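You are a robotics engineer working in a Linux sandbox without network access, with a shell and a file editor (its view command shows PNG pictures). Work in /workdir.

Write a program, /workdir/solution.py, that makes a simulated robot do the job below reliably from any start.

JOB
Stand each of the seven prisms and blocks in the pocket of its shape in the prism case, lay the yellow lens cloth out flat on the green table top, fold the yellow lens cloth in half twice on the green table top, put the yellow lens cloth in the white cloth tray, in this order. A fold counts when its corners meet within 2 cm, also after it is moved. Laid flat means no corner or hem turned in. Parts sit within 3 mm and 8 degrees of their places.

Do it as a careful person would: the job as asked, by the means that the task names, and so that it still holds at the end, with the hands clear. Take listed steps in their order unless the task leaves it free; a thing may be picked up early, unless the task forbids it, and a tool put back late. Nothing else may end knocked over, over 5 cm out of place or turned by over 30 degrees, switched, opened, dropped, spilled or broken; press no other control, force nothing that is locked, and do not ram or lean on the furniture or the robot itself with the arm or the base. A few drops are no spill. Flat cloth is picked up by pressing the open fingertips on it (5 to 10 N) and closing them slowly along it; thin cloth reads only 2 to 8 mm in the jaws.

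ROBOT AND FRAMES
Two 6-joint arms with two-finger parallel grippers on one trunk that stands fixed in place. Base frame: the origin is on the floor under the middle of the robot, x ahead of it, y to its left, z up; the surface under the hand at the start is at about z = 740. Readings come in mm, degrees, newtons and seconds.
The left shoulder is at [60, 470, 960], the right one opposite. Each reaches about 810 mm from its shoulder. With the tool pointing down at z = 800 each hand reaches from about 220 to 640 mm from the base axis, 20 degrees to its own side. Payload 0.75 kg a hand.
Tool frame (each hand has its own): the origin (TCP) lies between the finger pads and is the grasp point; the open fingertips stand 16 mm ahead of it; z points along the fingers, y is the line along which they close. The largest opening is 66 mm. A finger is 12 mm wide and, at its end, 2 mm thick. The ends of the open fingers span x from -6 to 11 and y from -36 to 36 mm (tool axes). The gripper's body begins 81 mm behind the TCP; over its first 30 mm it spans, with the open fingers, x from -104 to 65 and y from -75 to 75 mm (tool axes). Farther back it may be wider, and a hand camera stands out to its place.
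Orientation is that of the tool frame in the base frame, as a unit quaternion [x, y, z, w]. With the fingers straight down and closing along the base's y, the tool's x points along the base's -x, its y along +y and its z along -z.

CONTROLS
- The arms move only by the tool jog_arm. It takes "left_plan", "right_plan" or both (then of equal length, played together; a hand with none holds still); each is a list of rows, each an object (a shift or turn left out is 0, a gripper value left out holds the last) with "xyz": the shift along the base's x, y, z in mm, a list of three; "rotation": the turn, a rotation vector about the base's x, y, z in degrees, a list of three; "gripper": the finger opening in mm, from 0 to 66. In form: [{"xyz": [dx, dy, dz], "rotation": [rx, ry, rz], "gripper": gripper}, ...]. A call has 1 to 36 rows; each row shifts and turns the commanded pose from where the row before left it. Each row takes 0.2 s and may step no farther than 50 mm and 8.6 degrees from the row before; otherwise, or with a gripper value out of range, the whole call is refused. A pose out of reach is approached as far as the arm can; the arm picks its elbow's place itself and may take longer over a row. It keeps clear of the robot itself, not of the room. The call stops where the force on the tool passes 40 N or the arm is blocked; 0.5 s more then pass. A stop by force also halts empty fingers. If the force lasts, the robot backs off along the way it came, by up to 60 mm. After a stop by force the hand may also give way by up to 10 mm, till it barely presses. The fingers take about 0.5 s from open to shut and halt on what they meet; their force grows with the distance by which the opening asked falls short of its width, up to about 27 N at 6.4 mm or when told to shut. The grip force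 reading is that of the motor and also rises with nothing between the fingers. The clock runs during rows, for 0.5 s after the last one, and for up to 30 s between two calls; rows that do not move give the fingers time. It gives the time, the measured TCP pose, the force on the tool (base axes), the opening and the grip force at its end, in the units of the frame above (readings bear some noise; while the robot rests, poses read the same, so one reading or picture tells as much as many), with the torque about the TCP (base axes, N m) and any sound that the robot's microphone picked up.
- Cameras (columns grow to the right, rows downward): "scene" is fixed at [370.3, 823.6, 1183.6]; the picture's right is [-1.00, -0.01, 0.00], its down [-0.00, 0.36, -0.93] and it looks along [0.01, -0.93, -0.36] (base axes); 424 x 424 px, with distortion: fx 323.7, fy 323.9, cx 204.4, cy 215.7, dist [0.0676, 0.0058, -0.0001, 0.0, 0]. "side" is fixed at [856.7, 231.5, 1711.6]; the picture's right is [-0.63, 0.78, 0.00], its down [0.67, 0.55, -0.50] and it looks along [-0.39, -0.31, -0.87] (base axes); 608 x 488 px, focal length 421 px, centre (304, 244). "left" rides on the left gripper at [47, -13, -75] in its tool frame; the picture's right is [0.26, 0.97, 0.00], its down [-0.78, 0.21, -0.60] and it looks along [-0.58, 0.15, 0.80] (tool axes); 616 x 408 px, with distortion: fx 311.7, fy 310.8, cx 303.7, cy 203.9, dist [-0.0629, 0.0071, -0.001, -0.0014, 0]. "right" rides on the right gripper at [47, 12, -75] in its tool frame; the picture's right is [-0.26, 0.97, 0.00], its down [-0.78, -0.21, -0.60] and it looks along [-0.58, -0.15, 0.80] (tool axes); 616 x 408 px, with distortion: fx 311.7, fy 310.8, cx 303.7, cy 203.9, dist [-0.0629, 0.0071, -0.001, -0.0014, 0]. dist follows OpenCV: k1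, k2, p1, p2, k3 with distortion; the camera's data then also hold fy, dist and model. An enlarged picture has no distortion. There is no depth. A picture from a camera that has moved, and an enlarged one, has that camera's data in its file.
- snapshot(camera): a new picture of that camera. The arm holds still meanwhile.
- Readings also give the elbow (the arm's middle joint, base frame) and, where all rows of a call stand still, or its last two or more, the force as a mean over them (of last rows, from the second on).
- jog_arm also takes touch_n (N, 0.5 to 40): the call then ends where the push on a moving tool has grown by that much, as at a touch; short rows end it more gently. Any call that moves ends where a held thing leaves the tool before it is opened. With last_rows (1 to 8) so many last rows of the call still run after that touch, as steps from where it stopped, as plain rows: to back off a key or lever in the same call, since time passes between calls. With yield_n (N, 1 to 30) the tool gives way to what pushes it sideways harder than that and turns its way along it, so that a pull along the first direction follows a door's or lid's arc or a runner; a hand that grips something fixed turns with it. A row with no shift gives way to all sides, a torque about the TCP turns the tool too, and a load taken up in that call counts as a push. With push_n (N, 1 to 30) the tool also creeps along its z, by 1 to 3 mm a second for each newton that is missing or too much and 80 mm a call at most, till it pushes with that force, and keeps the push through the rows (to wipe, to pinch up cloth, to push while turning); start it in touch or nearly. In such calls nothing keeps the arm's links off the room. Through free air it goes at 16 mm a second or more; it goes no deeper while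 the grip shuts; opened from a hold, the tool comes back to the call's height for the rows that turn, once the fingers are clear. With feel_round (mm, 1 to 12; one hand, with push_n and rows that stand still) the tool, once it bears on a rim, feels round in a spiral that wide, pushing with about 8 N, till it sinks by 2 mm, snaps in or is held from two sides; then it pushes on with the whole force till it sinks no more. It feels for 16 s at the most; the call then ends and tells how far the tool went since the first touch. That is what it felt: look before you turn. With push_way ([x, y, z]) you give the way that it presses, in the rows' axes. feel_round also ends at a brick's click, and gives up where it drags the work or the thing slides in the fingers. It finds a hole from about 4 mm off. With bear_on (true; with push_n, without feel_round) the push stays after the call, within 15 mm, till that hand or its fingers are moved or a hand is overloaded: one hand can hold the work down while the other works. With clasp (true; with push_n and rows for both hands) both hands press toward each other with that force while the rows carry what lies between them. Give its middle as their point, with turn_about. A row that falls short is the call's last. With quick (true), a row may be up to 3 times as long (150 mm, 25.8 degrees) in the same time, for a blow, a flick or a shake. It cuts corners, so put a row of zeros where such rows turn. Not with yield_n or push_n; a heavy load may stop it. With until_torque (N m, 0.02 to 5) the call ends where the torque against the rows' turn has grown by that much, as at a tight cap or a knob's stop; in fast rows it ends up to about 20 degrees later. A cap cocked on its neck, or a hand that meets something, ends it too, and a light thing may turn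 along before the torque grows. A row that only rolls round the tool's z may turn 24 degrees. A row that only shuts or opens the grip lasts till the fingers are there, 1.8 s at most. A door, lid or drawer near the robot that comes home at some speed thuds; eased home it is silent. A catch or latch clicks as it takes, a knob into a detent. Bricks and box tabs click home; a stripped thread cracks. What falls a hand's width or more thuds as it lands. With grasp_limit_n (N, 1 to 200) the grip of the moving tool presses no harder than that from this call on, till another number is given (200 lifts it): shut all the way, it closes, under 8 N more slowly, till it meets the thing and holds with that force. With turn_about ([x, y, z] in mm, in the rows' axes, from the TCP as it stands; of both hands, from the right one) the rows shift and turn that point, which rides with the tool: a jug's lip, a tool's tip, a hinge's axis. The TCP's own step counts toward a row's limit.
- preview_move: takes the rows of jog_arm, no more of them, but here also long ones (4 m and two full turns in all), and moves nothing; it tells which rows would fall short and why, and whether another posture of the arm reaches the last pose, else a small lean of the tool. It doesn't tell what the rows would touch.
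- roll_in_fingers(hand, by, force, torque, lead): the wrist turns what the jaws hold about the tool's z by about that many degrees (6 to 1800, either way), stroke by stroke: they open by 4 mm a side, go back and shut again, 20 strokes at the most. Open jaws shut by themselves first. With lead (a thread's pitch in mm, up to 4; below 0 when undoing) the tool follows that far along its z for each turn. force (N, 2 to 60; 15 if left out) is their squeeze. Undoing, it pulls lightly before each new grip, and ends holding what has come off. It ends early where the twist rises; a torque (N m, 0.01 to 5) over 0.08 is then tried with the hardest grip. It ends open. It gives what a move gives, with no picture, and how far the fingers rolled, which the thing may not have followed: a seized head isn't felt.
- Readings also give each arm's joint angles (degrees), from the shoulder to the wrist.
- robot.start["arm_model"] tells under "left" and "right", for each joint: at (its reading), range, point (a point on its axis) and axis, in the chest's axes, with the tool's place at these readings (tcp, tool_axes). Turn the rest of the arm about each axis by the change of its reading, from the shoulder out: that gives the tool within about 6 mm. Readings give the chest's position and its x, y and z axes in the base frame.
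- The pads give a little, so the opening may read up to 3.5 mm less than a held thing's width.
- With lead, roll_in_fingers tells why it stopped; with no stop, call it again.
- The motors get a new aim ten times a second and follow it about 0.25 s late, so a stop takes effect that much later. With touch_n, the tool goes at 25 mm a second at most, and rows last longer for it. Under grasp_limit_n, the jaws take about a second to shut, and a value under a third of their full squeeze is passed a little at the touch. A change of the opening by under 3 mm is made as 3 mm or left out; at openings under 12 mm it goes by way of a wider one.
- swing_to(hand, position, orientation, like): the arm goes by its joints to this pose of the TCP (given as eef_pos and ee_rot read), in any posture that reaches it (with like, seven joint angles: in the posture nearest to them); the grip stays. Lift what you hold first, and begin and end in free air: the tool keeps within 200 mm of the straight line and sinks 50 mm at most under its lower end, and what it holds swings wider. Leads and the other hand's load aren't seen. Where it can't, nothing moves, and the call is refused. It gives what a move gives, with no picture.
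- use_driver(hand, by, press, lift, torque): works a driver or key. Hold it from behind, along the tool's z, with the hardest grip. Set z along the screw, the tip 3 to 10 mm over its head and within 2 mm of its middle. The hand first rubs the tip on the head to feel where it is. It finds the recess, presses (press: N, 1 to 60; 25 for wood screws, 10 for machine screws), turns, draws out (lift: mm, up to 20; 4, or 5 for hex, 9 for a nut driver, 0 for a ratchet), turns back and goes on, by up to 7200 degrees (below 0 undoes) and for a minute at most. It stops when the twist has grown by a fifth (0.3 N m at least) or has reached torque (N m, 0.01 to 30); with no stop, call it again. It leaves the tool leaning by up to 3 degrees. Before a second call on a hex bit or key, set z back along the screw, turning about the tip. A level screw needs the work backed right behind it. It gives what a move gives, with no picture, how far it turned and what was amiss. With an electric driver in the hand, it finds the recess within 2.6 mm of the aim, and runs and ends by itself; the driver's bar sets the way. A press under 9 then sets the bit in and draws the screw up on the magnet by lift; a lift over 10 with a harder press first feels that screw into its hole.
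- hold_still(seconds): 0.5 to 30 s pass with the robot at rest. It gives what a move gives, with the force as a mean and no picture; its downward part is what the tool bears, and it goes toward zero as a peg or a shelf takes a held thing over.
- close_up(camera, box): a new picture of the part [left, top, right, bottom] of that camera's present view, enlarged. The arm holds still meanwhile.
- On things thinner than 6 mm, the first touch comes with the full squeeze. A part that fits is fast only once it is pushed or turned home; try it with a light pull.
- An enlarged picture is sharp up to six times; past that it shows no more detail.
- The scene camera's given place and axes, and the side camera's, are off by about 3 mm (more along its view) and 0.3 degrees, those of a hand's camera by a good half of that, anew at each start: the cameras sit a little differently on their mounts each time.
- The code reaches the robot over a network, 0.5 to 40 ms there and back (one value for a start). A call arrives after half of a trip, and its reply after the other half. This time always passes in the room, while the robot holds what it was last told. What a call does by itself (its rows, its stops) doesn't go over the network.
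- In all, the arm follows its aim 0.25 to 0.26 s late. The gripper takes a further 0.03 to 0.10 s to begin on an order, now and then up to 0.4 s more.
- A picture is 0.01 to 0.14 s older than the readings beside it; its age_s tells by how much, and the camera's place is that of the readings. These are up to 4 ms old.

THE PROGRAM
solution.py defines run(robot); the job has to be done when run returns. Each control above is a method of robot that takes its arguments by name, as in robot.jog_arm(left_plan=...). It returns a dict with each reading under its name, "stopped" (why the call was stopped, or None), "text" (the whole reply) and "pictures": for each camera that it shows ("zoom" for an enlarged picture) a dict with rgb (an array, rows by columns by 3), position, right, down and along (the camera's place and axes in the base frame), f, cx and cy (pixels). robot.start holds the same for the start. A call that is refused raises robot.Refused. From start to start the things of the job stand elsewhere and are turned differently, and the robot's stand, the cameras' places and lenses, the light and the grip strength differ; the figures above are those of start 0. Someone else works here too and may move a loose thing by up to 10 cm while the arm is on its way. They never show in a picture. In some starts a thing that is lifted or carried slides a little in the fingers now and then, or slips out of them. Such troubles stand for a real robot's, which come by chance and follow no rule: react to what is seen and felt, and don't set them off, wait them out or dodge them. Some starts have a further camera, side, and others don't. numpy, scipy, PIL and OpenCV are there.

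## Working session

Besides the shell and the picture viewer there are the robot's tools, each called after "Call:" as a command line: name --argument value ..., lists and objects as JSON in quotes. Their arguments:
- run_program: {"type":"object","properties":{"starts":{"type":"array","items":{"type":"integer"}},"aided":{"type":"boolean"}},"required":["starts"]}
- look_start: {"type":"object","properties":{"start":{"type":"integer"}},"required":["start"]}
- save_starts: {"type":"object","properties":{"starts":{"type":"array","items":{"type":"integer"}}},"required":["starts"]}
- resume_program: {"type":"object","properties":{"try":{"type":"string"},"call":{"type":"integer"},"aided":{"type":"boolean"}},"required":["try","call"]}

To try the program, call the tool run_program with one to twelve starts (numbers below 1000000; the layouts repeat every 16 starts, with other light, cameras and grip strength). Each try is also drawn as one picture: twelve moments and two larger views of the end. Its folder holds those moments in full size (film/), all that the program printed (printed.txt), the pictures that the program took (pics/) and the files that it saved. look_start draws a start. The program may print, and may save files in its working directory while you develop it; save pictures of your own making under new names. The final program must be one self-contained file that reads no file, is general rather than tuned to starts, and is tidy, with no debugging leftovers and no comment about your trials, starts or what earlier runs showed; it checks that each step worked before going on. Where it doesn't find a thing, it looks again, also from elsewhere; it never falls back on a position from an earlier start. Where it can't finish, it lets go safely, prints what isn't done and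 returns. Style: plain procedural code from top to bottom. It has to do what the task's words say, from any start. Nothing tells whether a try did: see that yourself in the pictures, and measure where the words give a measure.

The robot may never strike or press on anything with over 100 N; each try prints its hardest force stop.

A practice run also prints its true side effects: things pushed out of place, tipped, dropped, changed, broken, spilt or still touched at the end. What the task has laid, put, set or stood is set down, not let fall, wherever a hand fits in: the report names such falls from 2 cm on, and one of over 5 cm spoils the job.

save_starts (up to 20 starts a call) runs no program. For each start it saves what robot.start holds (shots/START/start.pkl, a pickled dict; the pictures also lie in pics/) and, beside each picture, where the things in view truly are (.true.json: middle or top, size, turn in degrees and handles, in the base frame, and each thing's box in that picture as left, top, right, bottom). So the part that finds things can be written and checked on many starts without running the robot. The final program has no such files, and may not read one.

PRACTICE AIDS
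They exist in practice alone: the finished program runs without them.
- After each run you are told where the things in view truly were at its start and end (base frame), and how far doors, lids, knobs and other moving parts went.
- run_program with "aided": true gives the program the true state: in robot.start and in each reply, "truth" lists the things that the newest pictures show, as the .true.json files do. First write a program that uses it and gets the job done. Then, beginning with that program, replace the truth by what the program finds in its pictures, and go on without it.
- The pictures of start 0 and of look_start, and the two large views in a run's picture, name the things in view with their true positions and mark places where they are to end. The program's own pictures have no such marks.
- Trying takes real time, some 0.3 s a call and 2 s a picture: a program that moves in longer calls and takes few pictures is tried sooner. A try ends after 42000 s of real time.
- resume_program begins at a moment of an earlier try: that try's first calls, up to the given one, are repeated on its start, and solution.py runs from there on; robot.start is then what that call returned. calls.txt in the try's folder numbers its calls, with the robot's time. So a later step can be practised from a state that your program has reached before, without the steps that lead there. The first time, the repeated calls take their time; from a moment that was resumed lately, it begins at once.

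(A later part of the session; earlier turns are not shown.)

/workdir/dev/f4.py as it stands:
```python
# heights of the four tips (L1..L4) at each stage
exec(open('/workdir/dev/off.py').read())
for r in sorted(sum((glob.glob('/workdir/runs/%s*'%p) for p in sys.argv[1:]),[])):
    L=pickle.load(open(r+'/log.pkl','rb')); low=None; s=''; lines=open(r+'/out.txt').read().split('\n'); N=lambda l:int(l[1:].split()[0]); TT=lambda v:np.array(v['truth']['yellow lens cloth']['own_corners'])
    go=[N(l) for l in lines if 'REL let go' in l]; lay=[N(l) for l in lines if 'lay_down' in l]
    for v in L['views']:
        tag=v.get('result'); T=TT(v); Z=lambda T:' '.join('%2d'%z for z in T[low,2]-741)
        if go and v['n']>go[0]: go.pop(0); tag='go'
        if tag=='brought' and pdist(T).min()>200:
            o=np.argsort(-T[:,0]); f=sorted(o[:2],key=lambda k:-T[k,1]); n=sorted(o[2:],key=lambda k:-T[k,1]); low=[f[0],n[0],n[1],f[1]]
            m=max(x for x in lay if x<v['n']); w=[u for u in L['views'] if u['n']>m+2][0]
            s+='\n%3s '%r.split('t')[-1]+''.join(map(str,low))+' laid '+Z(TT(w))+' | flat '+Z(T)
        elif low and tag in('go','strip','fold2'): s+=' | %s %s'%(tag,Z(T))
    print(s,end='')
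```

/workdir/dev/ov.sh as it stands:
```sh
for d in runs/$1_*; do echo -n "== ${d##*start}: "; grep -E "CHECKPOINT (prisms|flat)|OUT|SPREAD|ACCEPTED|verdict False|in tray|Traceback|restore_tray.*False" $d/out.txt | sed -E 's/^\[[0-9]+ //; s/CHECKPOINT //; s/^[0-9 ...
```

```bash
cd /workdir; bash dev/ov.sh 117 | sed -E 's/(strip|packet|tray) 40 \[([0-9]*)\.?\] true [0-9\/]+;[a-z]+ 5 /\1 \2 /g' | cut -c1-700; python3 dev/f4.py 117; python3 dev/so.py 117 | cut -c1-140
```

```text
== 129: 61s] prisms 37;270s] flat 130;strip 9 [10.] true 10/9;packet 10 [12.] true 12/12;563s] in tray 6.46;tray 8 [13.] true 10/9;569s] ACCEPTED;572s] OUT 1;944s] flat 475;strip 26 [32.] true 12/11;1067s] OUT 1;1480s] flat 733;strip 6 [5.] true 6/6;packet 16 [17.] true 16/16;1758s] in tray 25.10;tray 30 [15.] true 17/16;1764s] OUT 1;
== 130: 71s] prisms 41;273s] flat 142;274s] verdict False true 284;274s] OUT 1;323s] flat 169;324s] verdict False true 284;324s] OUT 1;1615s] Traceback (most recent call last):;
== 131: 61s] prisms 37;331s] flat 169;364s] verdict False true 34;364s] OUT 1;903s] flat 488;strip 12 [13.] true 14/14;packet 25 [25.] true 27/19;1203s] OUT 1;1429s] flat 762;strip 9 [1.] true 9/9;1669s] verdict False true 33;1669s] OUT 1;
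== 132: 67s] prisms 41;294s] flat 145;strip 5 [6.] true 6/5;505s] verdict False true 26;505s] OUT 1;660s] flat 342;strip 7 [7.] true 6/6;packet 16 [16.] true 14/7;953s] in tray 11.00;tray 16 [18.] true 16/9;959s] OUT 1;1308s] flat 662;strip 6 [7.] true 7/7;packet 25 [26.] true 24/18;1538s] OUT 1;
== 133: 58s] prisms 37;352s] flat 175;strip 8 [9.] true 9/9;packet 8 [7.] true 15/15;635s] in tray -1.00;tray 1 [7.] true 15/15;642s] ACCEPTED;645s] OUT 1;1627s] Traceback (most recent call last):;
== 134: 62s] prisms 37;303s] flat 146;strip 6 [7.] true 7/6;packet 13 [13.] true 16/13;577s] in tray 9.52;tray 10 [11.] true 17/16;583s] ACCEPTED;586s] OUT 1;1175s] flat 585;strip 5 [3.] true 7/1;packet 15 [17.] true 18/7;1456s] in tray 15.02;tray 17 [19.] true 19/9;1462s] OUT 1;
== 135: 80s] prisms 43;478s] flat 226;strip 1 [1.] true 4/4;packet 20 [11.] true 12/11;692s] OUT 1;1607s] Traceback (most recent call last):;
== 136: 60s] prisms 37;337s] flat 170;strip 14 [13.] true 9/4;packet 21 [25.] true 29/29;628s] OUT 1;892s] flat 448;strip 7 [8.] true 8/8;packet 14 [9.] true 16/9;1166s] in tray 18.63;tray 17 [18.] true 16/9;1172s] OUT 1;1490s] flat 753;strip 9 [12.] true 9/8;packet 26 [5.] true 14/11;1779s] OUT 1;
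== 137: 62s] prisms 37;332s] flat 159;strip 3 [5.] true 1/1;packet 7 [7.] true 12/12;599s] in tray -12.85;599s] OUT 2;1616s] Traceback (most recent call last):;
== 138: 66s] prisms 37;260s] flat 124;strip 8 [7.] true 9/8;packet 11 [11.] true 11/9;533s] in tray 27.44;tray 7 [9.] true 9/7;539s] ACCEPTED;542s] OUT 1;1044s] flat 514;strip 25 [32.] true 15/15;1184s] OUT 1;1352s] flat 660;strip 24 [29.] true 12/9;1497s] OUT 1;
== 139: 59s] prisms 37;271s] flat 131;strip 18 [5.] true 13/9;packet 14 [17.] true 16/8;552s] in tray 3.53;tray 18 [24.] true 18/12;559s] OUT 1;1085s] flat 540;strip 8 [9.] true 9/9;packet 7 [5.] true 9/8;1389s] in tray 7.90;tray 11 [8.] true 9/9;1396s] ACCEPTED;1396s] OUT 3;
== 140: 62s] prisms 37;318s] flat 151;strip 16 [19.] true 16/11;472s] OUT 1;851s] flat 411;strip 1 [1.] true 6/6;1053s] verdict False true 23;1053s] OUT 1;1371s] flat 680;strip 16 [22.] true 53/51;1497s] OUT 1;

129 3012 laid  8  0  0 13 | flat  8  0  0  9 | go  8 13 16  8 | strip  6  9 20  8 | go  4  5  6 10 | fold2  2  4  5  9
129 0123 laid  0  0  2  7 | flat  0  1  7 12 | go  0 12 20 10 | strip  0  5 16  7
129 3210 laid  0 10  0  8 | flat  0  8  0  8 | go  0  8 11  6 | strip  0  2 12  4 | go  0  2  0  6 | fold2  0  1  0  9
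130 0123 laid  8  1  1 10 | flat  6  1  0 10
130 0123 laid  8  1  1 10 | flat  5  1  0 10
131 2103 laid 18  0  0 15 | flat 12  0  0 16 | go  9 21  0 11
131 0123 laid  0 10  0  0 | flat  0 10  0  0 | go  0  1 18  0 | strip  0  0 15  0 | go  0  0  0 13 | fold2  0  0  0 21
131 0123 laid  2  4  0  5 | flat  2  5  0  4 | go  1  1 15  4 | strip  0  0 12  0 | go  0  0  0 22
132 0321 laid 19  0  4  2 | flat 12  0  2  1 | go  4 10 20  2 | strip  0  2 15  2 | go  0  3 15 18
132 0321 laid  5  1  0 16 | flat  6  1  0  5 | go  0 13 19  3 | strip  0  0 16  0 | go  0  0  2 15 | fold2  0  0  0 12
132 0123 laid  0  7 10  8 | flat  0  7  6  5 | go  0  7 10  4 | strip  0  0  2  2 | go  0  0 15 12 | fold2  0  0 11 16
133 2103 laid  0  2  0 11 | flat  0  1  0 13 | go  0  9 16 12 | strip  0  2 13 10 | go  0  0  0  2 | fold2  0  0  0  2
134 0321 laid 18  0  7 10 | flat 16  0  4 11 | go 12 10 19 12 | strip  5  7  6  9 | go  3  6 10  8 | fold2  1  2 10  5
134 1230 laid  0  0  9  0 | flat  0  0  4  0 | go  1  6 12  0 | strip  0  7  4  0 | go  0  0 10 19 | fold2  0  1  9 17
135 1032 laid  7 14  2 13 | flat  6  8  2  9 | go  1  3  5  7 | strip  0  0  4  9 | go  0  0 10 15 | fold2  0  0  7  4
136 2301 laid 14  0  7  7 | flat 11  0  6  4 | go  3 13  0  3 | strip  0  8  0  3 | go  0  6 15  4 | fold2  0  2  9  2
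136 0321 laid 11  7  0  8 | flat 11  7  0  4 | go  0 12 14  2 | strip  0  0 14  1 | go  0  0  8 11 | fold2  0  0  5 14
136 3210 laid 10  0  0  0 | flat  8  0  0  0 | go  8 20 11  0 | strip  5  9 15  0 | go  5 10  7 17 | fold2  2  3  2 12
137 2103 laid 14 12 11  8 | flat 13  8  4  8 | go  7  6 16  7 | strip  4  5 11  5 | go  5  5  8  6 | fold2  1  2  3  4
138 1230 laid  0  1  0 10 | flat  0  2  0  9 | go  0 11 13  7 | strip  0  3 16  6 | go  0  2  3 10 | fold2  0  1  2  6
138 2103 laid  4  4  0  7 | flat  4  3  0  7 | go  2 10 19 10 | strip  2  4 16  8
138 0321 laid  5  8  4  7 | flat  0  6  2  7 | go  0 14 11  6 | strip  0  7 10  6
139 0123 laid  6  0 12  9 | flat  6  0  8  5 | go  3 18  8  4 | strip  3 13  4  1 | go  0  9 18 13 | fold2  0  9 10 14
139 2301 laid 12  1  3  0 | flat 12  2  0  3 | go  8 11 12  6 | strip  3  2 16  5 | go  2  2  6 15 | fold2  2  2  2  8
140 3012 laid  7  0  0 22 | flat 11  0  0 19 | go  9 21 19 17 | strip  3 14 17 12
140 2301 laid 10 12 32 25 | flat  7 11  1  0 | go  1 10  2  0 | strip  0  1  0  0 | go  0  1 23 24 | fold2  0  1  9  5
140 2301 laid  6  0  3  0 | flat  4  0  0  0 | go  4 23 18  0 | strip  5 22 10  0
117 129 far [8, -5, 3]      near [19, -8, 12]    | fold2 D12 +9,-3 +1,+5 +4,+4 | stowed D10 +4,-4 -2,+1 -4,+0 | end D10 +4,-4 -2,+1 -4,+0
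117 129 far [4, -10, 5]     near [8, 8, 9]      
117 129 far [-3, 5, 2]      near [5, -10, 8]     | fold2 D16 +0,+3 +14,-5 +8,+3 | stowed D16 -4,+0 +9,-9 +0,-1
117 130
117 130
117 131
117 131 far [9, -11, 0]     near [5, 25, 15]     | fold2 D27 +8,-8 +1,+9 -6,-7
117 131 far [9, -2, 0]      near [21, 12, 12]   
117 132 far [-5, 2, 2]      near [3, -15, 13]   
117 132 far [4, -5, 0]      near [15, -1, 16]    | fold2 D13 +5,-2 +4,+0 +6,-3 | stowed D16 +4,-2 +3,-3 +5,-8
117 132 far [4, -6, 0]      near [1, 5, 0]       | fold2 D23 +3,-2 +9,-9 +11,-14
117 133 far [5, -7, 2]      near [-4, -2, 3]     | fold2 D15 +3,-6 +12,+7 +9,-3 | stowed D14 +3,-4 +12,+7 +11,+1 | end D14 +3,-4 +12,+7 +11,
117 134 far [-6, 2, 2]      near [-3, -5, -3]    | fold2 D15 -3,+3 +7,-6 -2,+2 | stowed D17 -2,+0 +7,-9 -8,-6 | end D17 -2,+0 +7,-9 -8,-6
117 134 far [1, 1, 7]       near [9, -2, 4]      | fold2 D18 +1,+0 +0,+7 +1,+6 | stowed D19 -1,-2 -5,-2 -8,-3
117 135 far [4, 2, 0]       near [4, -6, -5]     | fold2 D11 +6,+1 +8,-2 +5,+9
117 136 far [-4, 0, 8]      near [-4, 15, -3]    | fold2 D29 -15,+13 -6,+18 -19,+22
117 136 far [6, -5, 0]      near [4, -5, 13]     | fold2 D16 +4,+0 +2,+5 -3,+4 | stowed D15 +2,-3 +0,+1 -6,+0
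117 136 far [6, -5, 4]      near [9, -8, 15]     | fold2 D14 +5,-2 +3,+6 +2,+8
117 137 far [0, -1, 1]      near [-4, -3, 6]     | fold2 D12 -1,-1 -2,+6 -9,+8
117 138 far [7, -4, 3]      near [14, -6, 10]    | fold2 D11 +7,-2 +5,-2 +8,-5 | stowed D9 +4,-5 +2,-6 +0,-7 | end D9 +4,-5 +2,-6 +0,-7
117 138 far [5, -14, 2]     near [-4, 4, 8]     
117 138 far [2, -9, 7]      near [6, 8, 4]      
117 139 far [3, -8, 10]     near [-1, 4, 3]      | fold2 D15 +4,-5 +0,+0 -1,-7 | stowed D18 +1,-7 -3,-2 -8,-9
117 139 far [7, -6, -1]     near [14, -5, 11]    | fold2 D8 +7,-4 +5,+1 +6,+2 | stowed D9 +3,-3 +1,+2 -3,+4 | end D9 +3,-3 +1,+2 -3,+4
117 140 far [8, -8, 11]     near [15, -3, 5]    
117 140 far [6, 2, 1]       near [14, 17, 0]     | fold2 D22 +7,+2 +6,+18 +21,+5
117 140 far [-14, -49, 17]  near [4, -57, 10]   
```

```bash
cd /workdir && cp -r src src_v13 && wc -l src/*.py && cat src/88_job.py && cat src/87_folds.py
```

```text
   206 src/10_arm.py
   192 src/20_move.py
   133 src/30_see.py
   171 src/40_case.py
    76 src/45_calibrate.py
   221 src/50_prisms.py
   500 src/60_handle.py
   264 src/70_cloth.py
   358 src/80_fold.py
   222 src/82_stroke.py
   128 src/85_spread.py
   205 src/87_folds.py
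   154 src/88_job.py
    74 src/90_start.py
  2904 total


def see_tray():
    """Find the tray anew, where it was or elsewhere. Tells whether it was found."""
    views = []
    for spot in (world["tray"][0], (420, -250), (420, -500), (420, 30)):
        views += watch(spot)
        found = find_tray(views)
        if found:
            world["tray"] = found
            return True
    return False


def shift_tray(travel):
    """Push the tray along the table and look where it has got to."""
    step_aside(["left"])
    push_tray(travel)
    world["tray"] = shifted(world["tray"], travel)
    see_tray()
    log("tray", world["tray"][0], heading(world["tray"][1][:, 0]))


def restore_tray():
    """Push the tray back to where it stood. Tells whether it stands there."""
    see_tray()
    for _ in range(3):
        travel = world["tray's home"] - world["tray"][0]
        if abs(travel[1]) > 15.0:
            shift_tray(travel)
    return np.linalg.norm(world["tray's home"] - world["tray"][0]) < 45.0


def clear_place():
    """Push the tray aside and choose a place for the flat cloth. Tells whether the tray was found."""
    views = watch((420, -350)) + watch((420, 30))
    cloth, green, seen = chart(views)
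    world.update(tray=find_tray(views), cloth=MAP[cloth].mean(axis=0) if cloth.any() else np.array([580.0, -300.0, TABLE_Z]))
    if world["tray"] is None:
        world["tray"] = np.array([420.0, -400.0, TABLE_Z]), np.eye(3)
        if not see_tray():
            return False
    vacated = region_of(rectangle(world["tray"], TRAY_SIDE + 50.0, TRAY_SIDE + 50.0))
    room = depth_in(ndimage.binary_closing(green | cloth | vacated | ~seen, np.ones((3, 3))))
    on_table = (green | cloth)[150:450, :70].sum(axis=0) > 0.3 * seen[150:450, :70].sum(axis=0)
    world.update({"place": choose_place(room), "edge": MAP[0, :70, 0][~on_table].max(initial=150.0) + 3.0, "tray's home": world["tray"][0]})
    log("edge", world["edge"])
    log("place", world["place"][0], heading(world["place"][1][:, 0]), "tray", world["tray"][0], heading(world["tray"][1][:, 0]))
    make_room()
    return True


def make_room():
    """Push the tray to the right of the cloth's place, if it does not stand there."""
    border = world["place"][0][1] - CLOTH_SIDE / 2 - 155.0
    for _ in range(3):
        x, excess = world["tray"][0][0], rectangle(world["tray"], TRAY_SIDE, TRAY_SIDE)[:, 1].max() - border
        if excess > 12.0:
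            shift_tray(np.array([np.clip(x, 370.0, 420.0) - x, -excess, 0.0]))


def bring(goal, width):
    """Slide the cloth to a point, square to the robot and with its long sides pointing ahead. Gives its quadrangle there,
    or None if it has not got its full depth and this width then."""
    for attempt in range(5):
        outline, quad = see_quadrangle()
        if outline is None:
            return None
        here, (depth, across, _, _) = pose_of(quad), sides_of(quad)
        there, off = (goal, turn(2, -90.0 * (across > 1.3 * depth))), here[0] - goal
        near = -15.0 < off[0] < 22.0 and abs(off[1]) < 24.0 and reach_to("left", quad[0]) < 706.0
        if attempt == 4 or (near and gap(here, there)[1] < 9.0):
            break
        if width == CLOTH_SIDE:
            draw(here, there)
        else:
            spots, halfway = np.outer([1, -1], (-40.0, 90.0) if across > depth else (0.0, 52.0)), blend(here, there, 0.5)
            if not slide(here, there, spots) and slide(here, halfway, spots):
                slide(halfway, there, spots)
    return quad if measures(quad, outline, CLOTH_SIDE, width) else None


def fold(goal, plies):
    """Fold the cloth in half at a point of the table. Tells whether it has half its depth then."""
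    for attempt in range(4):
        quad = bring(goal, CLOTH_SIDE / plies)
        result("brought")
        checkpoint("brought%d" % plies)
        if quad is None:
            return False
        if fold_over([corner_of(quad, quad, k) for k in range(4)], plies, attempt):
            break
        if any(map(has_cloth, HANDS)):
            return False
    outline, quad = see_quadrangle()
    return outline is not None and measures(quad, outline, CLOTH_SIDE / 2, CLOTH_SIDE / plies)


def second_fold(within):
    """Turn the cloth that is folded once, smooth its open corners and, if they meet within a distance, fold it again.
    Tells whether that worked."""
    goal = np.array([400.0, min(world["place"][0][1] + 70.0, -100.0), TABLE_Z])
    quad = bring(goal, CLOTH_SIDE / 2)
    if quad is None:
        return False
    smooth(corner_of(quad, quad, 2), [skim])
    smooth(corner_of(quad, quad, 3))
    checkpoint("smooth strip")
    return corners_meet((3, 2), CLOTH_SIDE, within) and fold(goal, 2)


def corners_meet(open_ones, depth, within):
    """Tells whether the folded cloth has this depth, and its layers' tips meet within a distance at the first of its
    open corners. Of four layers, the uppermost must not hide all others."""
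    outline, quad = see_quadrangle()
    result({(3,): "fold2", (1,): "stowed", (3, 2): "strip"}[open_ones])
    if outline is None or not measures(quad, outline, depth, CLOTH_SIDE / 2):
        return False
    corners = [dict(corner_of(outline, quad, k), doubt=k) for k in open_ones]
    met = 1.8 * (depth < CLOTH_SIDE) <= corner_spread(corners[0]) <= within
    world["open corners"] = [] if met else corners
    return met


def stow_packet():
    """Put the folded cloth in the tray. Tells whether it is seen to lie within the rim."""
    see_tray()
    make_room()
    for attempt in range(2):
        outline, quad = see_quadrangle()
        if outline is None or not measures(quad, outline, CLOTH_SIDE / 2, CLOTH_SIDE / 2):
            break
        if stow(quad, attempt):
            outline = see_cloth() if see_tray() else None
            log("  in tray", map_at(depth_in(tray_region()), outline).min())
            return outline is not None and map_at(depth_in(tray_region()), outline).min() > -10.0
        if has_cloth("right"):
            break
    return False


def fold_and_stow(within):
    """One go at the cloth, from whatever state it is in, with its corners to meet within a distance. Gives the number
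    of steps that are done: laying it flat, folding it and putting it in the tray."""
    if not spread_cloth():
        return 0
    result("flat")
    checkpoint("flat")
    if not (fold(world["place"][0], 1) and second_fold(within + 3.0) and corners_meet((3,), CLOTH_SIDE / 2, within + 4.0)):
        return 1
    checkpoint("packet")
    if not stow_packet():
        return 2
    return 3 if corners_meet((1,), CLOTH_SIDE / 2, within) else 1


# ---------------------------------------------------------------- folding the cloth

# The way of a corner that is folded over: its advance and its height, as shares of the whole distance.
ARCH = [(0.03, 0.09), (0.14, 0.2), (0.32, 0.31), (0.52, 0.35), (0.7, 0.31), (0.83, 0.215), (0.915, 0.135), (0.97, 0.07),
        (1.01, 0.0)]
# How far beside its target a corner of one ply or two is set. This shares out what the outer layer loses on its
# way round the second crease.
ALLOWANCE = {1: (0.0, 4.0, 0.0), 2: (2.0, -2.0, 0.0)}


def see_quadrangle():
    """The cloth's outline and its quadrangle, seen from above; two times None if there is none."""
    outline = see_cloth()
    return outline, None if outline is None else quadrangle(outline, 0.0)


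def measures(quad, outline, depth, length):
    """Tells whether the cloth is a rectangle of about this depth, ahead of the robot, and this length."""
    excess = sides_of(quad) - [depth, length, depth, length]
    stray = shape_of(outline, [{"at": corner} for corner in quad])[1]
    log("MEASURES", sides_of(quad).round(), round(stray))
    return excess.min() > -22.0 and excess.max() < 18.0 and stray < 18.0


def convey(ways, speed=14.0):
    """Lead hands that hold the cloth through poses, going on where a wrinkle gives in the jaws. Tells whether they
    got through with it."""
    for _ in range(3):
        through = move(ways, speed)
        if through or not all(map(has_cloth, ways)):
            break
        ways = {hand: way[-1:] for hand, way in ways.items()}
    return through and all(map(has_cloth, ways))


def bite_of(way):
    """Where the fingertips hold the cloth, in the frame of the pinched corner."""
    return apply(inverse(frame_of(way["corner"])), way.get("touch", pinch_point(way["corner"], 25.0)))


def arch(way):
    """Poses that carry a pinched corner over and set it on its target. On the way the hand tilts outward and changes
    its lean."""
    corner, target, (tilt, lean), bite = way["corner"], way["target"], way["turn"], bite_of(way)
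    off = closing_way(corner, way["yaw"]) - corner["inward"]
    first, last = apply(frame_of(corner), bite), apply(frame_of(target), bite * [1, -1, 1]) + ALLOWANCE[corner["plies"]]
    spin, poses = wrap(target["inward"] - corner["inward"] + 180.0) - 2 * off, []
    for t, (x, z) in zip(np.linspace(0.0, 1.0, len(ARCH)), ARCH):
        R = turn(2, t * spin) @ way["pose"][1] @ turn(1, t * (way["lean"] - lean))
        R = to_matrix(t * t * tilt * bearing(target["inward"] - off - 90.0)) @ R
        poses.append((first + x * (last - first) + (z * np.linalg.norm(last - first) + 8.0 + 6.0 * abs(R[2, 0])) * UP - R @ TIP, R))
    return poses


def corner_stances(hand, corner, facing):
    """Stances for pinching a corner along its bisector, at best with the camera looking toward the heading `facing`."""
    return pinch_stances(hand, corner, lambda yaw: 0.5 * abs(closing_way(corner, yaw) - corner["inward"])
                         + 25.0 * (abs(wrap(yaw - facing)) > 90.0))


def landing(hand, way):
    """A stance on a corner, with the best way for the hand to set that corner on its target; None if there is none."""
    turns, points = itertools.product((30, 15, 0), (0, 15, 30, 40, 47)), things()
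    for cost, tilt, lean in sorted((0.2 * abs(lean - way["lean"]) - 0.3 * tilt, tilt, lean) for tilt, lean in turns):
        poses = arch(dict(way, turn=(tilt, lean)))
        if apply(poses[-1], BODY_CORNERS)[:, 2].min() > TABLE_Z + 14.0 and clearance(poses[-1], 24.0, points) > 8.0:
            away = shifted(poses[-1], 20.0 * UP - 18.0 * bearing(way["target"]["inward"]))
            track = straight_track(hand, poses + [away], way["q"], 1)
            if track is not None:
                return dict(way, cost=way["cost"] + cost + min(effort(hand, poses[-1])[1], 60.0), turn=(tilt, lean),
                            end={"q": track[-2], "pose": poses[-1], "gape": 24.0})
    return None


def folding_stances(near, far):
    """Stances of both hands on the near corners from which they can set them on the far ones; None if there are none."""
    options = {}
    for hand in HANDS:
        ways = (landing(hand, dict(way, target=far[hand]))
                for way in corner_stances(hand, near[hand], 90.0 * ACROSS[hand])[:12])
        options[hand] = sorted(filter(None, ways), key=lambda way: way["cost"])
    return next((ways for ways in joint_stances(options) if apart({hand: way["end"] for hand, way in ways.items()}) > 15.0), None)


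def leave_corners(corners):
    """Open the fingers on corners that have been set down, and lift them off outward, clear of the layers below."""
    move({hand: [shifted(tool(hand), 8.0 * abs(tool(hand)[1][2, 1]) * UP)] for hand in corners}, 2.0)
    set_grips({hand: 16.0 for hand in corners}, 3)
    ways = {}
    for hand, corner in corners.items():
        pose, out = tool(hand), -bearing(corner["inward"])
        options = [[shifted(pose, shift) for shift in (6.0 * UP + 0.6 * far * out, 20.0 * UP + far * out, 40.0 * UP + far * out - 15.0 * pose[1][:, 2])]
                   for far in (18.0, 9.0, 0.0, -9.0)]
        ways[hand] = next((way for way in options if straight_track(hand, way) is not None), options[-1])
    move(ways, 6.0)


def left_lying(hand, way):
    """Raise a pinched corner and look under it. Gives the corner of a layer that has stayed on the table, or None."""
    aside = 28.0 * bearing(way["corner"]["inward"]) - (4.0 + 0.7 * way["lean"]) * bearing(way["yaw"])
    convey({hand: [shifted(tool(hand), 48.0 * UP + aside)]}, 10.0)
    probe("under", [hand])
    return find_tip(hand, way["corner"], 38.0)


def take_all_layers(chosen, attempt):
    """Pinch the cloth at these stances. Where the right hand misses a layer, it lays what it has got on that layer's
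    corner, and the hands let go. Tells whether they hold all layers."""
    if not pinch(chosen, attempt):
        return False
    pose, corner = tool("right"), chosen["right"]["corner"]
    lying = left_lying("right", chosen["right"])
    log("  lying", lying and apply(inverse(frame_of(corner)), lifted(lying["at"], TABLE_Z)).round())
    rel("under", {"right": corner})
    if lying is None:
        return True
    convey({"right": [shifted(pose, lifted(lying["at"] - corner["at"], z)) for z in (20.0, 7.0)]}, 8.0)
    release(chosen)
    tread({"right": lying})
    return False


def take_aim(hand, way):
    """The way of a held corner, with its target where the hand's camera shows it."""
    seen = find_tip(hand, way["target"], 40.0, 3.0 * way["corner"]["plies"] - 1.0)
    log("  aim", hand, seen and (seen["at"] - way["target"]["at"]).round(), seen and seen["plain"])
    return seen and seen["plain"] and landing(hand, dict(way, target=seen)) or way


def fold_over(corners, plies, attempt):
    """Lay the cloth's near corners on its far ones. Tells whether the hands got through."""
    near = {hand: dict(corner, plies=plies) for hand, corner in zip(HANDS, corners[1:3])}
    chosen = folding_stances(near, dict(zip(HANDS, corners[0::3])))
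    log(" fold", chosen and {h[0]: (round(w["yaw"]), w["lean"], w["turn"], round(w["cost"])) for h, w in chosen.items()})
    if chosen is None or not (pinch(chosen) if plies == 1 else take_all_layers(chosen, attempt)):
        return False
    if not convey({hand: arch(way)[:6] for hand, way in chosen.items()}):
        return False
    chosen = {hand: take_aim(hand, way) for hand, way in chosen.items()}
    if not convey({hand: arch(way)[6:] for hand, way in chosen.items()}, 10.0):
        return False
    settle({hand: arch(way)[-1] for hand, way in chosen.items()}, 1.5, 2)
    far = {hand: way["target"] for hand, way in chosen.items()}
    leave_corners(far)
    rel("let go", far)
    if plies == 2:
        smooth(far["right"])
    world["cloth"] = lifted(np.mean([corner["at"] for corner in far.values()], axis=0) - [CLOTH_SIDE / 4, 0.0], TABLE_Z)
    return True


def corner_spread(corner):
    """How far apart the layers' tips lie at a corner of the folded cloth, as the right hand's camera shows them from
    low down and from higher up."""
    step_aside(["left"])
    spreads, middle = [], pinch_point(corner, 18.0) + 5.0 * UP
    handy = np.sign(wrap(heading(middle - world["right"]["shoulder"]) - corner["inward"]))
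    for side, distance in ((40.0, 120.0), (5.0, 45.0)):
        options = [(middle + 35.0 * UP - back * bearing(sight), sight + 10.0, lean, 2.0 * abs(off) + abs(back + 1.5 * lean - distance))
                   for back, off, lean in itertools.product((110, 90, 72, 56), (0, -12, 12, 24, 36), (-15, 0, 15, 30))
                   for sight in [corner["inward"] + handy * (side + off)]]
        ways = [way for way in stances("right", options, 66.0) if way["pose"][0][0] > 205.0]
        if ways and swing("right", ways[0]["q"], TABLE_Z + 45.0, grip=66.0):
            view = look("right", box_corners(middle, [36, 36, 5]))
            tips = np.cross(layer_tips(view, corner), unit(middle - view["pose"][0]))
            spreads.append(pdist(tips).max(initial=0.0))
            probe("spread", (side, corner, len(tips), spreads[-1:]))
    return max(spreads, default=0.0)


def towing_turns(points, out):
    """By how much a packet has turned at each point of the way along which its corner, pointing along `out`, is towed."""
    tail, headings = points[0] - 90.0 * bearing(out), []
    for point in points:
        headings.append(heading(point - tail))
        tail = point - 90.0 * bearing(headings[-1])
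    return np.unwrap(wrap(np.array(headings) - out), period=360.0)


def stow(quad, attempt):
    """Pinch the packet at its closed corner, where all layers are joined, and tow it over the rim into the tray.
    Tells whether the hand got through."""
    corner = dict(corner_of(quad, quad, 1), plies=2)
    round_turn = pinch_point(corner, 33.0) + [[0, 0, 12], [-40, 0, 14], [-80, -30, 14], [-105, -80, 14], [-112, -140, 14]]
    over_rim = apply(world["tray"], [[-75, 185, 14], [-75, 155, 48], [-75, 100, 54], [-68, 22, 50], [-45, -38, 44],
                                     [0, -60, 36], [44, -61, 26], [44, -61, 10]])
    points = np.concatenate([round_turn, over_rim])
    turns = towing_turns(points, corner["inward"] + 180.0)
    ways = [way for way in pinch_stances("right", corner, lambda yaw: 0.5 * abs(wrap(yaw + 110.0))) if way["q"][5] > 0.0]
    step_aside(["left"])
    log(" stow", ways and (round(ways[0]["yaw"]), ways[0]["lean"], round(ways[0]["cost"])), turns.round())
    if not ways or not pinch({"right": ways[0]}, attempt):
        return False
    yaws = ways[0]["yaw"] + 0.96 * turns
    world["cloth"] = world["tray"][0]
    for part in (slice(0, 2), slice(2, 6), slice(6, 9), slice(9, 12), slice(12, None)):
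        if not lead({"right": points[part]}, {"right": yaws[part]}, 12.0):
            return False
        probe("down", [])
        result("tow")
    release(["right"])
    probe("let go", ["right"])
    return True
```

```bash
cd /workdir && cat src/82_stroke.py && cat src/85_spread.py
```

```text
# ---------------------------------------------------------------- sliding and smoothing the cloth

# One step of two fingertips that walk along the cloth, row by row: the hand's tilt, its advance and its opening.
FINGER_STEP = [(8, 0.0, 14), (8, 0.0, 14), (8, 4.5, 23), (8, 4.5, 23), (0, 4.5, 23), (0, 4.5, 23),
               (-8, 4.5, 23), (-8, 4.5, 23), (-8, 9.0, 14), (-8, 9.0, 14), (0, 9.0, 14)]


def lift_off(hands):
    move({hand: [shifted(tool(hand), 40.0 * UP)] for hand in hands}, 10.0)
    if any(map(has_cloth, hands)):
        set_grips({hand: 30.0 for hand in hands})


def rows_through(poses):
    return [{"xyz": (b[0] - a[0]).round(3).tolist(), "rotation": to_rotvec(b[1] @ a[1].T).round(3).tolist()}
            for a, b in zip(poses, poses[1:])]


def rocked(pose, rotvec):
    """A pose turned about its fingertips."""
    R = to_matrix(rotvec) @ pose[1]
    return pose[0] + (pose[1] - R) @ TIP, R


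def come_down(chosen):
    """Bring the hands over their stances and set them down gently."""
    def poses(height):
        return {hand: shifted(way["pose"], height * UP) for hand, way in chosen.items()}

    over = {hand: posture_for(hand, pose, 0.0) for hand, pose in poses(45.0).items()}
    swing_all({hand: q for hand, q in over.items() if q is not None}, TABLE_Z + 45.0, max(way["gape"] for way in chosen.values()))
    settle(poses(10.0), 1.5, 2)
    move({hand: [pose] for hand, pose in poses(0.0).items()}, 4.0)


def riding_stances(hand, frames, yaws, gape):
    """Stances on the origin of the first of some frames, from which a hand can go along with it to the others."""
    ways = stances(hand, [(frames[0][0] + 2.0 * UP, yaw, lean, 2.0 * k)
                          for k, yaw in enumerate(yaws) for lean in (-30, -15, 0, 15, 30, 40, 47)], gape)
    points = things()
    for way in ways:
        way["own"] = compose(inverse(frames[0]), way["pose"])
        for pose in [shifted(way["pose"], 45.0 * UP)] + [shifted(compose(frame, way["own"]), -4.0 * UP) for frame in frames[1:]]:
            way["cost"] += effort(hand, pose)[1] if clearance(pose, gape, points) > 5.0 else np.inf
    return sorted((way for way in ways if way["cost"] < np.inf), key=lambda way: way["cost"])


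def slide(first, last, spots):
    """Slide the cloth from one pose to another, with the fingertips of the left and the right hand on two spots of it.
    Tells whether they reach that far."""
    count = min(int(np.max(np.divide(gap(first, last), (8.0, 3.5)))) + 1, 33)
    spots, frames, options = np.c_[spots, [0.0, 0.0]], {}, {}
    for hand, spot in zip(HANDS, spots):
        taut = 3.0 * unit(spot - spots.mean(axis=0))
        frames[hand] = [compose(blend(first, last, t), (spot + t * taut, np.eye(3))) for t in np.linspace(0.0, 1.0, count + 1)]
        stages = [frames[hand][k] for k in (0, count // 2, count)]
        outward = heading(first[1] @ stages[1][1].T @ (stages[1][0] - world[hand]["shoulder"]))
        options[hand] = riding_stances(hand, stages, outward + 20.0 * np.array([0, -1, 1, -2, 2, -3, 3, -4, 4]), 50.0)
    chosen = next(joint_stances(options), None)
    if chosen is None:
        log("NO SLIDE", first[0], last[0], spots[0], {h: len(w) for h, w in options.items()})
        return False
    come_down(chosen)
    rub({hand: rows_through([compose(frame, way["own"]) for frame in frames[hand]]) for hand, way in chosen.items()}, 2.0)
    probe("slid", [])
    world["cloth"] = last[0]
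    lift_off(HANDS)
    return True


def draw(first, last):
    """Draw the open cloth from one pose to another by its leading part, as pushing would wrinkle it."""
    lead = np.clip(4.0 * (last[0] - first[0]) @ first[1][:, 0], max(-65.0, 235.0 - last[0][0]), 85.0)
    return any(slide(first, last, [(share * lead, 105.0), (share * lead, -105.0)]) for share in (1.0, 0.7, 0.3))


def swivel(first, angle, radius=120.0):
    """Turn the open cloth on its place, in two stages."""
    place, spot = world["place"], radius * bearing(90.0 - angle / 4)[:2]
    return all(slide(pose, (place[0], turn(2, 0.53 * angle)), [spot, -spot]) for pose in (first, place))


def scrape(first):
    """Let the cloth's near hem hang over the table's edge and draw it back, which unrolls what is tucked under there."""
    place = world["place"]
    over = np.array([world["edge"] + CLOTH_SIDE / 2 - 58.0, place[0][1], TABLE_Z]), place[1]
    return draw(first, over) and draw(shifted(over, [8.0, 0.0, 0.0]), shifted(place, [15.0, 0.0, 0.0]))


def outward_stances(hand, corner, depth):
    """Stances at a depth within a corner from which a hand's fingertips can work outward over it; the best first."""
    stages, ways = [(np.array([x, 0.0, 0.0]), turn(1, tilt)) for x, tilt in ((depth, 0), (depth, 8), (depth, -8), (14, 8), (14, -8))], []
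    for off in (0.0, -12.0, 12.0, -24.0, 24.0, -36.0, 36.0):
        frame = frame_of(dict(corner, inward=corner["inward"] + off))
        ways += [dict(way, axes=frame[1].T, cost=way["cost"] + abs(off)) for way in riding_stances(
            hand, [compose(frame, stage) for stage in stages], corner["inward"] + off + np.array([-90.0, 90.0]), 14.0)]
    return sorted(ways, key=lambda way: way["cost"])


def smoothing_stances(corners, depth):
    """Outward stances for as many of the hands as get to their corners."""
    options = {hand: outward_stances(hand, corner, depth) for hand, corner in corners.items()}
    chosen = next((ways for hands in [corners] + [[hand] for hand in corners]
                   for ways in joint_stances({hand: options[hand] for hand in hands})), {})
    log("  smooth", {h: (round(w["yaw"]), w["lean"]) for h, w in chosen.items()})
    step_aside(hand for hand in HANDS if hand not in chosen)
    return chosen


def sweep(corners, height=2.0):
    """Unroll pinched corners: one fingertip of a hand bears on the cloth, and the other sweeps outward just above it."""
    chosen = corners and smoothing_stances(corners, 61.0)
    if not chosen:
        return
    come_down(chosen)
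    gapes, rows = np.r_[14.0, 14.0, np.linspace(14.0, 64.0, 13)], {}
    for hand, way in chosen.items():
        inward, axis, _ = way["axes"]
        tilts = np.minimum(np.degrees(height / gapes), 8.0)
        poses = [shifted(rocked(way["pose"], tilt * axis), (7.0 - gape / 2) * inward) for tilt, gape in zip(tilts, gapes)]
        rows[hand] = [dict(row, gripper=float(gape)) for row, gape in zip(rows_through([way["pose"]] + poses), gapes)]
    rub(rows, 4.0)
    lift_off(chosen)


def skim(corners):
    """Sweep corners so lightly that their tips stay off the table. A later pinch gets under such a tip; a flat one it
    would crimp."""
    sweep(corners, 8.0)


def tread(corners):
    """Press corners flat: the fingertips of a hand walk outward over each, one stepping on while the other bears."""
    chosen = corners and smoothing_stances(corners, 56.0)
    if not chosen:
        return
    come_down(chosen)
    rows = {}
    for hand, way in chosen.items():
        inward, axis, _ = way["axes"]
        rows[hand] = rows_through([way["pose"]] + [shifted(rocked(way["pose"], tilt * axis), -out * inward) for tilt, out, _ in FINGER_STEP])
        for k in (2, 8):
            rows[hand][k]["gripper"] = FINGER_STEP[k][2]
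    for _ in range(2):
        rub({hand: 3 * own for hand, own in rows.items()}, 3.0)
    lift_off(chosen)


def smooth(corner, strokes=(sweep, tread)):
    """Work on a corner of several layers with the right hand, taking aim before each stroke."""
    for stroke in strokes:
        for way in smoothing_stances({"right": corner}, 56.0).values():
            over = hover_joints("right", dict(way, point=pinch_point(corner, 15.0)))
            if over is not None and swing_all({"right": over}, TABLE_Z + 45.0):
                corner = find_tip("right", corner, 35.0) or corner
            rel("before " + stroke.__name__, {"right": corner})
            stroke({"right": corner})
    rel("smoothed", {"right": corner})


def open_corners(outline, short=36.0):
    """The corners of a cloth that lies open, though maybe not flat, counter-clockwise from the far left; else None."""
    if outline is None:
        return None
    quad = quadrangle(outline, 0.0)
    if area_of(outline) < 0.87 * CLOTH_SIDE ** 2 or np.abs(sides_of(quad) - 283.0).max() > 32.0:
        return None
    corners = [corner_of(outline, quad, k) for k in range(4)]
    log("OPEN", [(round(c["short"]), round(c["blunt"])) for c in corners], sides_of(quad).round())
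    return corners if all(-12.0 < corner["short"] < short for corner in corners) else None


def is_blunt(corner, slack=0.0):
    return corner["blunt"] + 0.5 * corner["short"] > 15.0 + slack


def doubtful_hems(corners, slack):
    """For the left, near, right and far hem: whether it or one of its corners may be turned in."""
    blunt = np.array([is_blunt(corner, slack) for corner in corners])
    short = sides_of([corner["at"] for corner in corners]) < CLOTH_SIDE - 13.0 - slack
    return blunt | np.roll(blunt, -1) | np.roll(short, 1) | np.roll(short, -1)


def dress(corners):
    """Unroll corners of the open cloth and press them flat, but for sharp ones by which it was held."""
    spared = {hand: corner for hand, corner in corners.items() if corner["held"] and not is_blunt(corner)}
    skim(spared)
    sweep({hand: corner for hand, corner in corners.items() if is_blunt(corner)})
    tread({hand: corner for hand, corner in corners.items() if hand not in spared})


def flatten(corners, slack):
    """Rid the open cloth of turned-in corners and hems. Tells whether it lies flat then.

    All corners are dressed; each hem that is still in doubt is turned toward the robot and drawn over the table's edge.
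    The cloth is left with a corner by which it was held at the far right, where the second fold will pinch it.
    """
    scraped, held, rough = np.zeros(4, bool), np.array([True, False, False, True]), [(0, 3), (1, 2)]
    for _ in range(16):
        doubtful, pose = doubtful_hems(corners, slack), pose_of(np.array([corner["at"] for corner in corners]))
        due = doubtful & ~scraped
        log("FLATTEN", doubtful * 1, scraped * 1, held * 1, rough)
        if rough:
            dress({hand: dict(corners[k], held=held[k])
                   for hand, k in zip(HANDS, rough.pop()) if corners[k]["short"] < 18.0 or scraped[1]})
        elif not due.any() and (held[3] or doubtful.any()):
            return not doubtful.any()
        elif due[1]:
            scraped[1], rough = True, [(1, 2)]
            if not scrape(pose):
                return False
        else:
            way = 1 if (due[0] and not due[2] if due.any() else held[2]) else -1
            scraped, held = np.roll(scraped, way), np.roll(held, way)
            if not swivel(pose, 90.0 * way):
                return False
        corners = open_corners(see_cloth())
        if corners is None:
            break
    return False


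# ---------------------------------------------------------------- spreading the cloth

# The record of a lay: the spots that were held, the way in which the cloth trails from them, spots missed since and,
# of a folded cloth, the open corners.
NO_LAY = {"held": [], "out": None, "missed": [], "open": []}


def spot_on(outline, k, doubt):
    """A point of an outline, described like a corner."""
    ahead, behind = outline[(k + 12) % len(outline)] - outline[k], outline[k - 12] - outline[k]
    angle = (heading(behind) - heading(ahead)) % 360.0
    return {"at": outline[k], "inward": heading(ahead) + angle / 2, "angle": angle, "doubt": doubt}


def likely_corners(outline, last):
    """An outline's corners, with less doubt on those that the last lay makes likely to be the cloth's own."""
    corners, is_open = corners_along(outline), area_of(outline) > 0.72 * CLOTH_SIDE ** 2
    known = [(spot, doubt) for spot, doubt in last["held"] if doubt < 12.0 or is_open]
    if last["out"] is not None:
        known.append((outline[(outline @ last["out"][:2]).argmax()], 0.0))
    for spot, doubt in known:
        near = [corner for corner in corners if np.linalg.norm(corner["at"] - spot[:2]) < 32.0]
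        if not near:
            near = [spot_on(outline, np.linalg.norm(outline - spot[:2], axis=1).argmin(), 40.0)]
            corners += near
        corner = min(near, key=lambda corner: corner["doubt"])
        corner["doubt"] = corner["doubt"] + 20.0 if is_open and doubt else 1.0 + 0.2 * min(corner["doubt"], 40.0)
    for corner in corners:
        corner["doubt"] += 25.0 * sum(np.linalg.norm(corner["at"] - spot) < 40.0 for spot in last["missed"])
    return corners


def pairs_along(outline, corners, spent):
    """Pairs of spots on an outline that may be neighbouring corners of the cloth, with their doubt; the best first."""
    pairs = []
    for first in sorted(corners, key=lambda corner: corner["doubt"])[:4]:
        within = np.linalg.norm(outline - first["at"], axis=1) < 0.85 * CLOTH_SIDE
        for second in corners + [spot_on(outline, k, 50.0) for k in np.flatnonzero(within != np.roll(within, 1))]:
            span = np.linalg.norm(first["at"] - second["at"])
            doubt = first["doubt"] + min(second["doubt"], 50.0) + 0.15 * max(0.0, 275.0 - span) + 1.5 * max(0.0, span - 298.0)
            if spent and all(min(np.linalg.norm(c["at"] - spot[:2]) for spot in spent) < 55.0 for c in (first, second)):
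                doubt += 70.0
            if span > 150.0 and first["doubt"] < min(second["doubt"], 35.0):
                pairs.append((doubt, first, second))
    return sorted(pairs, key=lambda pair: pair[0])


def turned_stances(pair):
    """Stances for both hands on a pair of spots that suit them also when these have become the cloth's far corners."""
    line, options = pair[0]["at"] - pair[1]["at"], {}
    for hand, corner, side in zip(HANDS, pair, (0.5, -0.5)):
        end = world["place"][0] + [CLOTH_SIDE / 2, side * np.linalg.norm(line), 0.0]
        outward, spin = heading(end - world[hand]["shoulder"]), turn_to_front(hand, corner, heading(line))
        options[hand] = pinch_stances(hand, corner, lambda yaw: 0.25 * max(0.0, abs(wrap(yaw - outward) + spin) - 45.0))
    return next((ways for ways in joint_stances(options) if apart_at({hand: ways[hand]["hover"] for hand in HANDS}) > 40.0), None)


def opening_hold(outline, last):
    """The stances from which a crumpled cloth is likeliest to open, of both hands or else of one; None out of reach."""
    corners = last["open"] or likely_corners(outline, last)
    spent, best = [spot for spot, _ in last["held"]], (110.0, None)
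    if len(spent) == 1:
        spent.append(outline[(outline @ last["out"][:2]).argmax()])
    for doubt, *pair in pairs_along(outline, corners, spent)[:6]:
        for left, right in (pair, pair[::-1]):
            twist = abs(wrap(heading(left["at"] - right["at"]) - 90.0))
            chosen = twist < 125.0 and doubt < best[0] and turned_stances((left, right))
            if chosen:
                cost = doubt + 0.05 * twist + 0.2 * sum(way["cost"] for way in chosen.values())
                best = min(best, (cost, chosen), key=lambda option: option[0])
    if best[1] is None:
        for corner, hand in itertools.product(corners, HANDS):
            for way in pinch_stances(hand, corner)[:1]:
                best = min(best, (corner["doubt"] + 0.3 * way["cost"] - 1e3, {hand: way}), key=lambda option: option[0])
    return best[1]


def hang_and_lay(chosen, last):
    """Pinch the cloth at these stances, let it hang and trail it onto its place. Gives a record of that lay."""
    place = world["place"]
    step_aside(hand for hand in HANDS if hand not in chosen)
    if not pinch(chosen, TOP_PINCH if last["open"] else 0):
        return dict(last, open=[], missed=last["missed"] + [way["corner"]["at"] for way in chosen.values()])
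    if len(chosen) == 1:
        out = trail_across(*chosen, place)
    else:
        out = bearing(180.0) if lay_down(place[0] + [CLOTH_SIDE / 2 - 8.0, 0.0, 0.0]) else None
    held = [(tip(hand), way["corner"]["doubt"]) for hand, way in chosen.items()]
    put_down(place)
    world["cloth"] = place[0]
    return NO_LAY if out is None else dict(NO_LAY, held=held, out=out)


def turn_longest_hem(outline):
    """Of a cloth with a side hem folded in, turn the longest side to the robot. Tells whether there was such a hem."""
    corners = four_corners(outline, 0.0)
    (left, near, right, far), stray = shape_of(outline, corners)
    if area_of(outline) < 0.66 * CLOTH_SIDE ** 2 or stray > 35.0 or max(left, right) < max(near, far) + 10.0:
        return False
    swivel(pose_of(np.array([corner["at"] for corner in corners])), 90.0 if left > right else -90.0, 0.2 * (near + far))
    return True


def spread_cloth():
    """Hang the cloth from spots ever nearer to two of its corners till it lies open, and flatten it. Tells whether it
    lies flat."""
    last, slack = dict(NO_LAY, open=world.pop("open corners", [])), 0.0
    for _ in range(20):
        outline = see_cloth()
        world["last"] = last
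        checkpoint("w%d" % _)
        corners = open_corners(outline, 25.0)
        if corners and flatten(corners, slack):
            return True
        if corners:
            outline, last, slack = see_cloth(), NO_LAY, slack + 3.0
        if outline is not None and turn_longest_hem(outline):
            outline, last = see_cloth(), NO_LAY
        chosen = None if outline is None else opening_hold(outline, last)
        log("CHOSE", chosen and {h: (w["corner"]["at"].round().tolist(), round(w["corner"]["doubt"])) for h, w in chosen.items()})
        if chosen is None:
            return False
        last = hang_and_lay(chosen, last)
        if map_at(tray_region(), outline).any() and see_tray():
            make_room()
    return False
```

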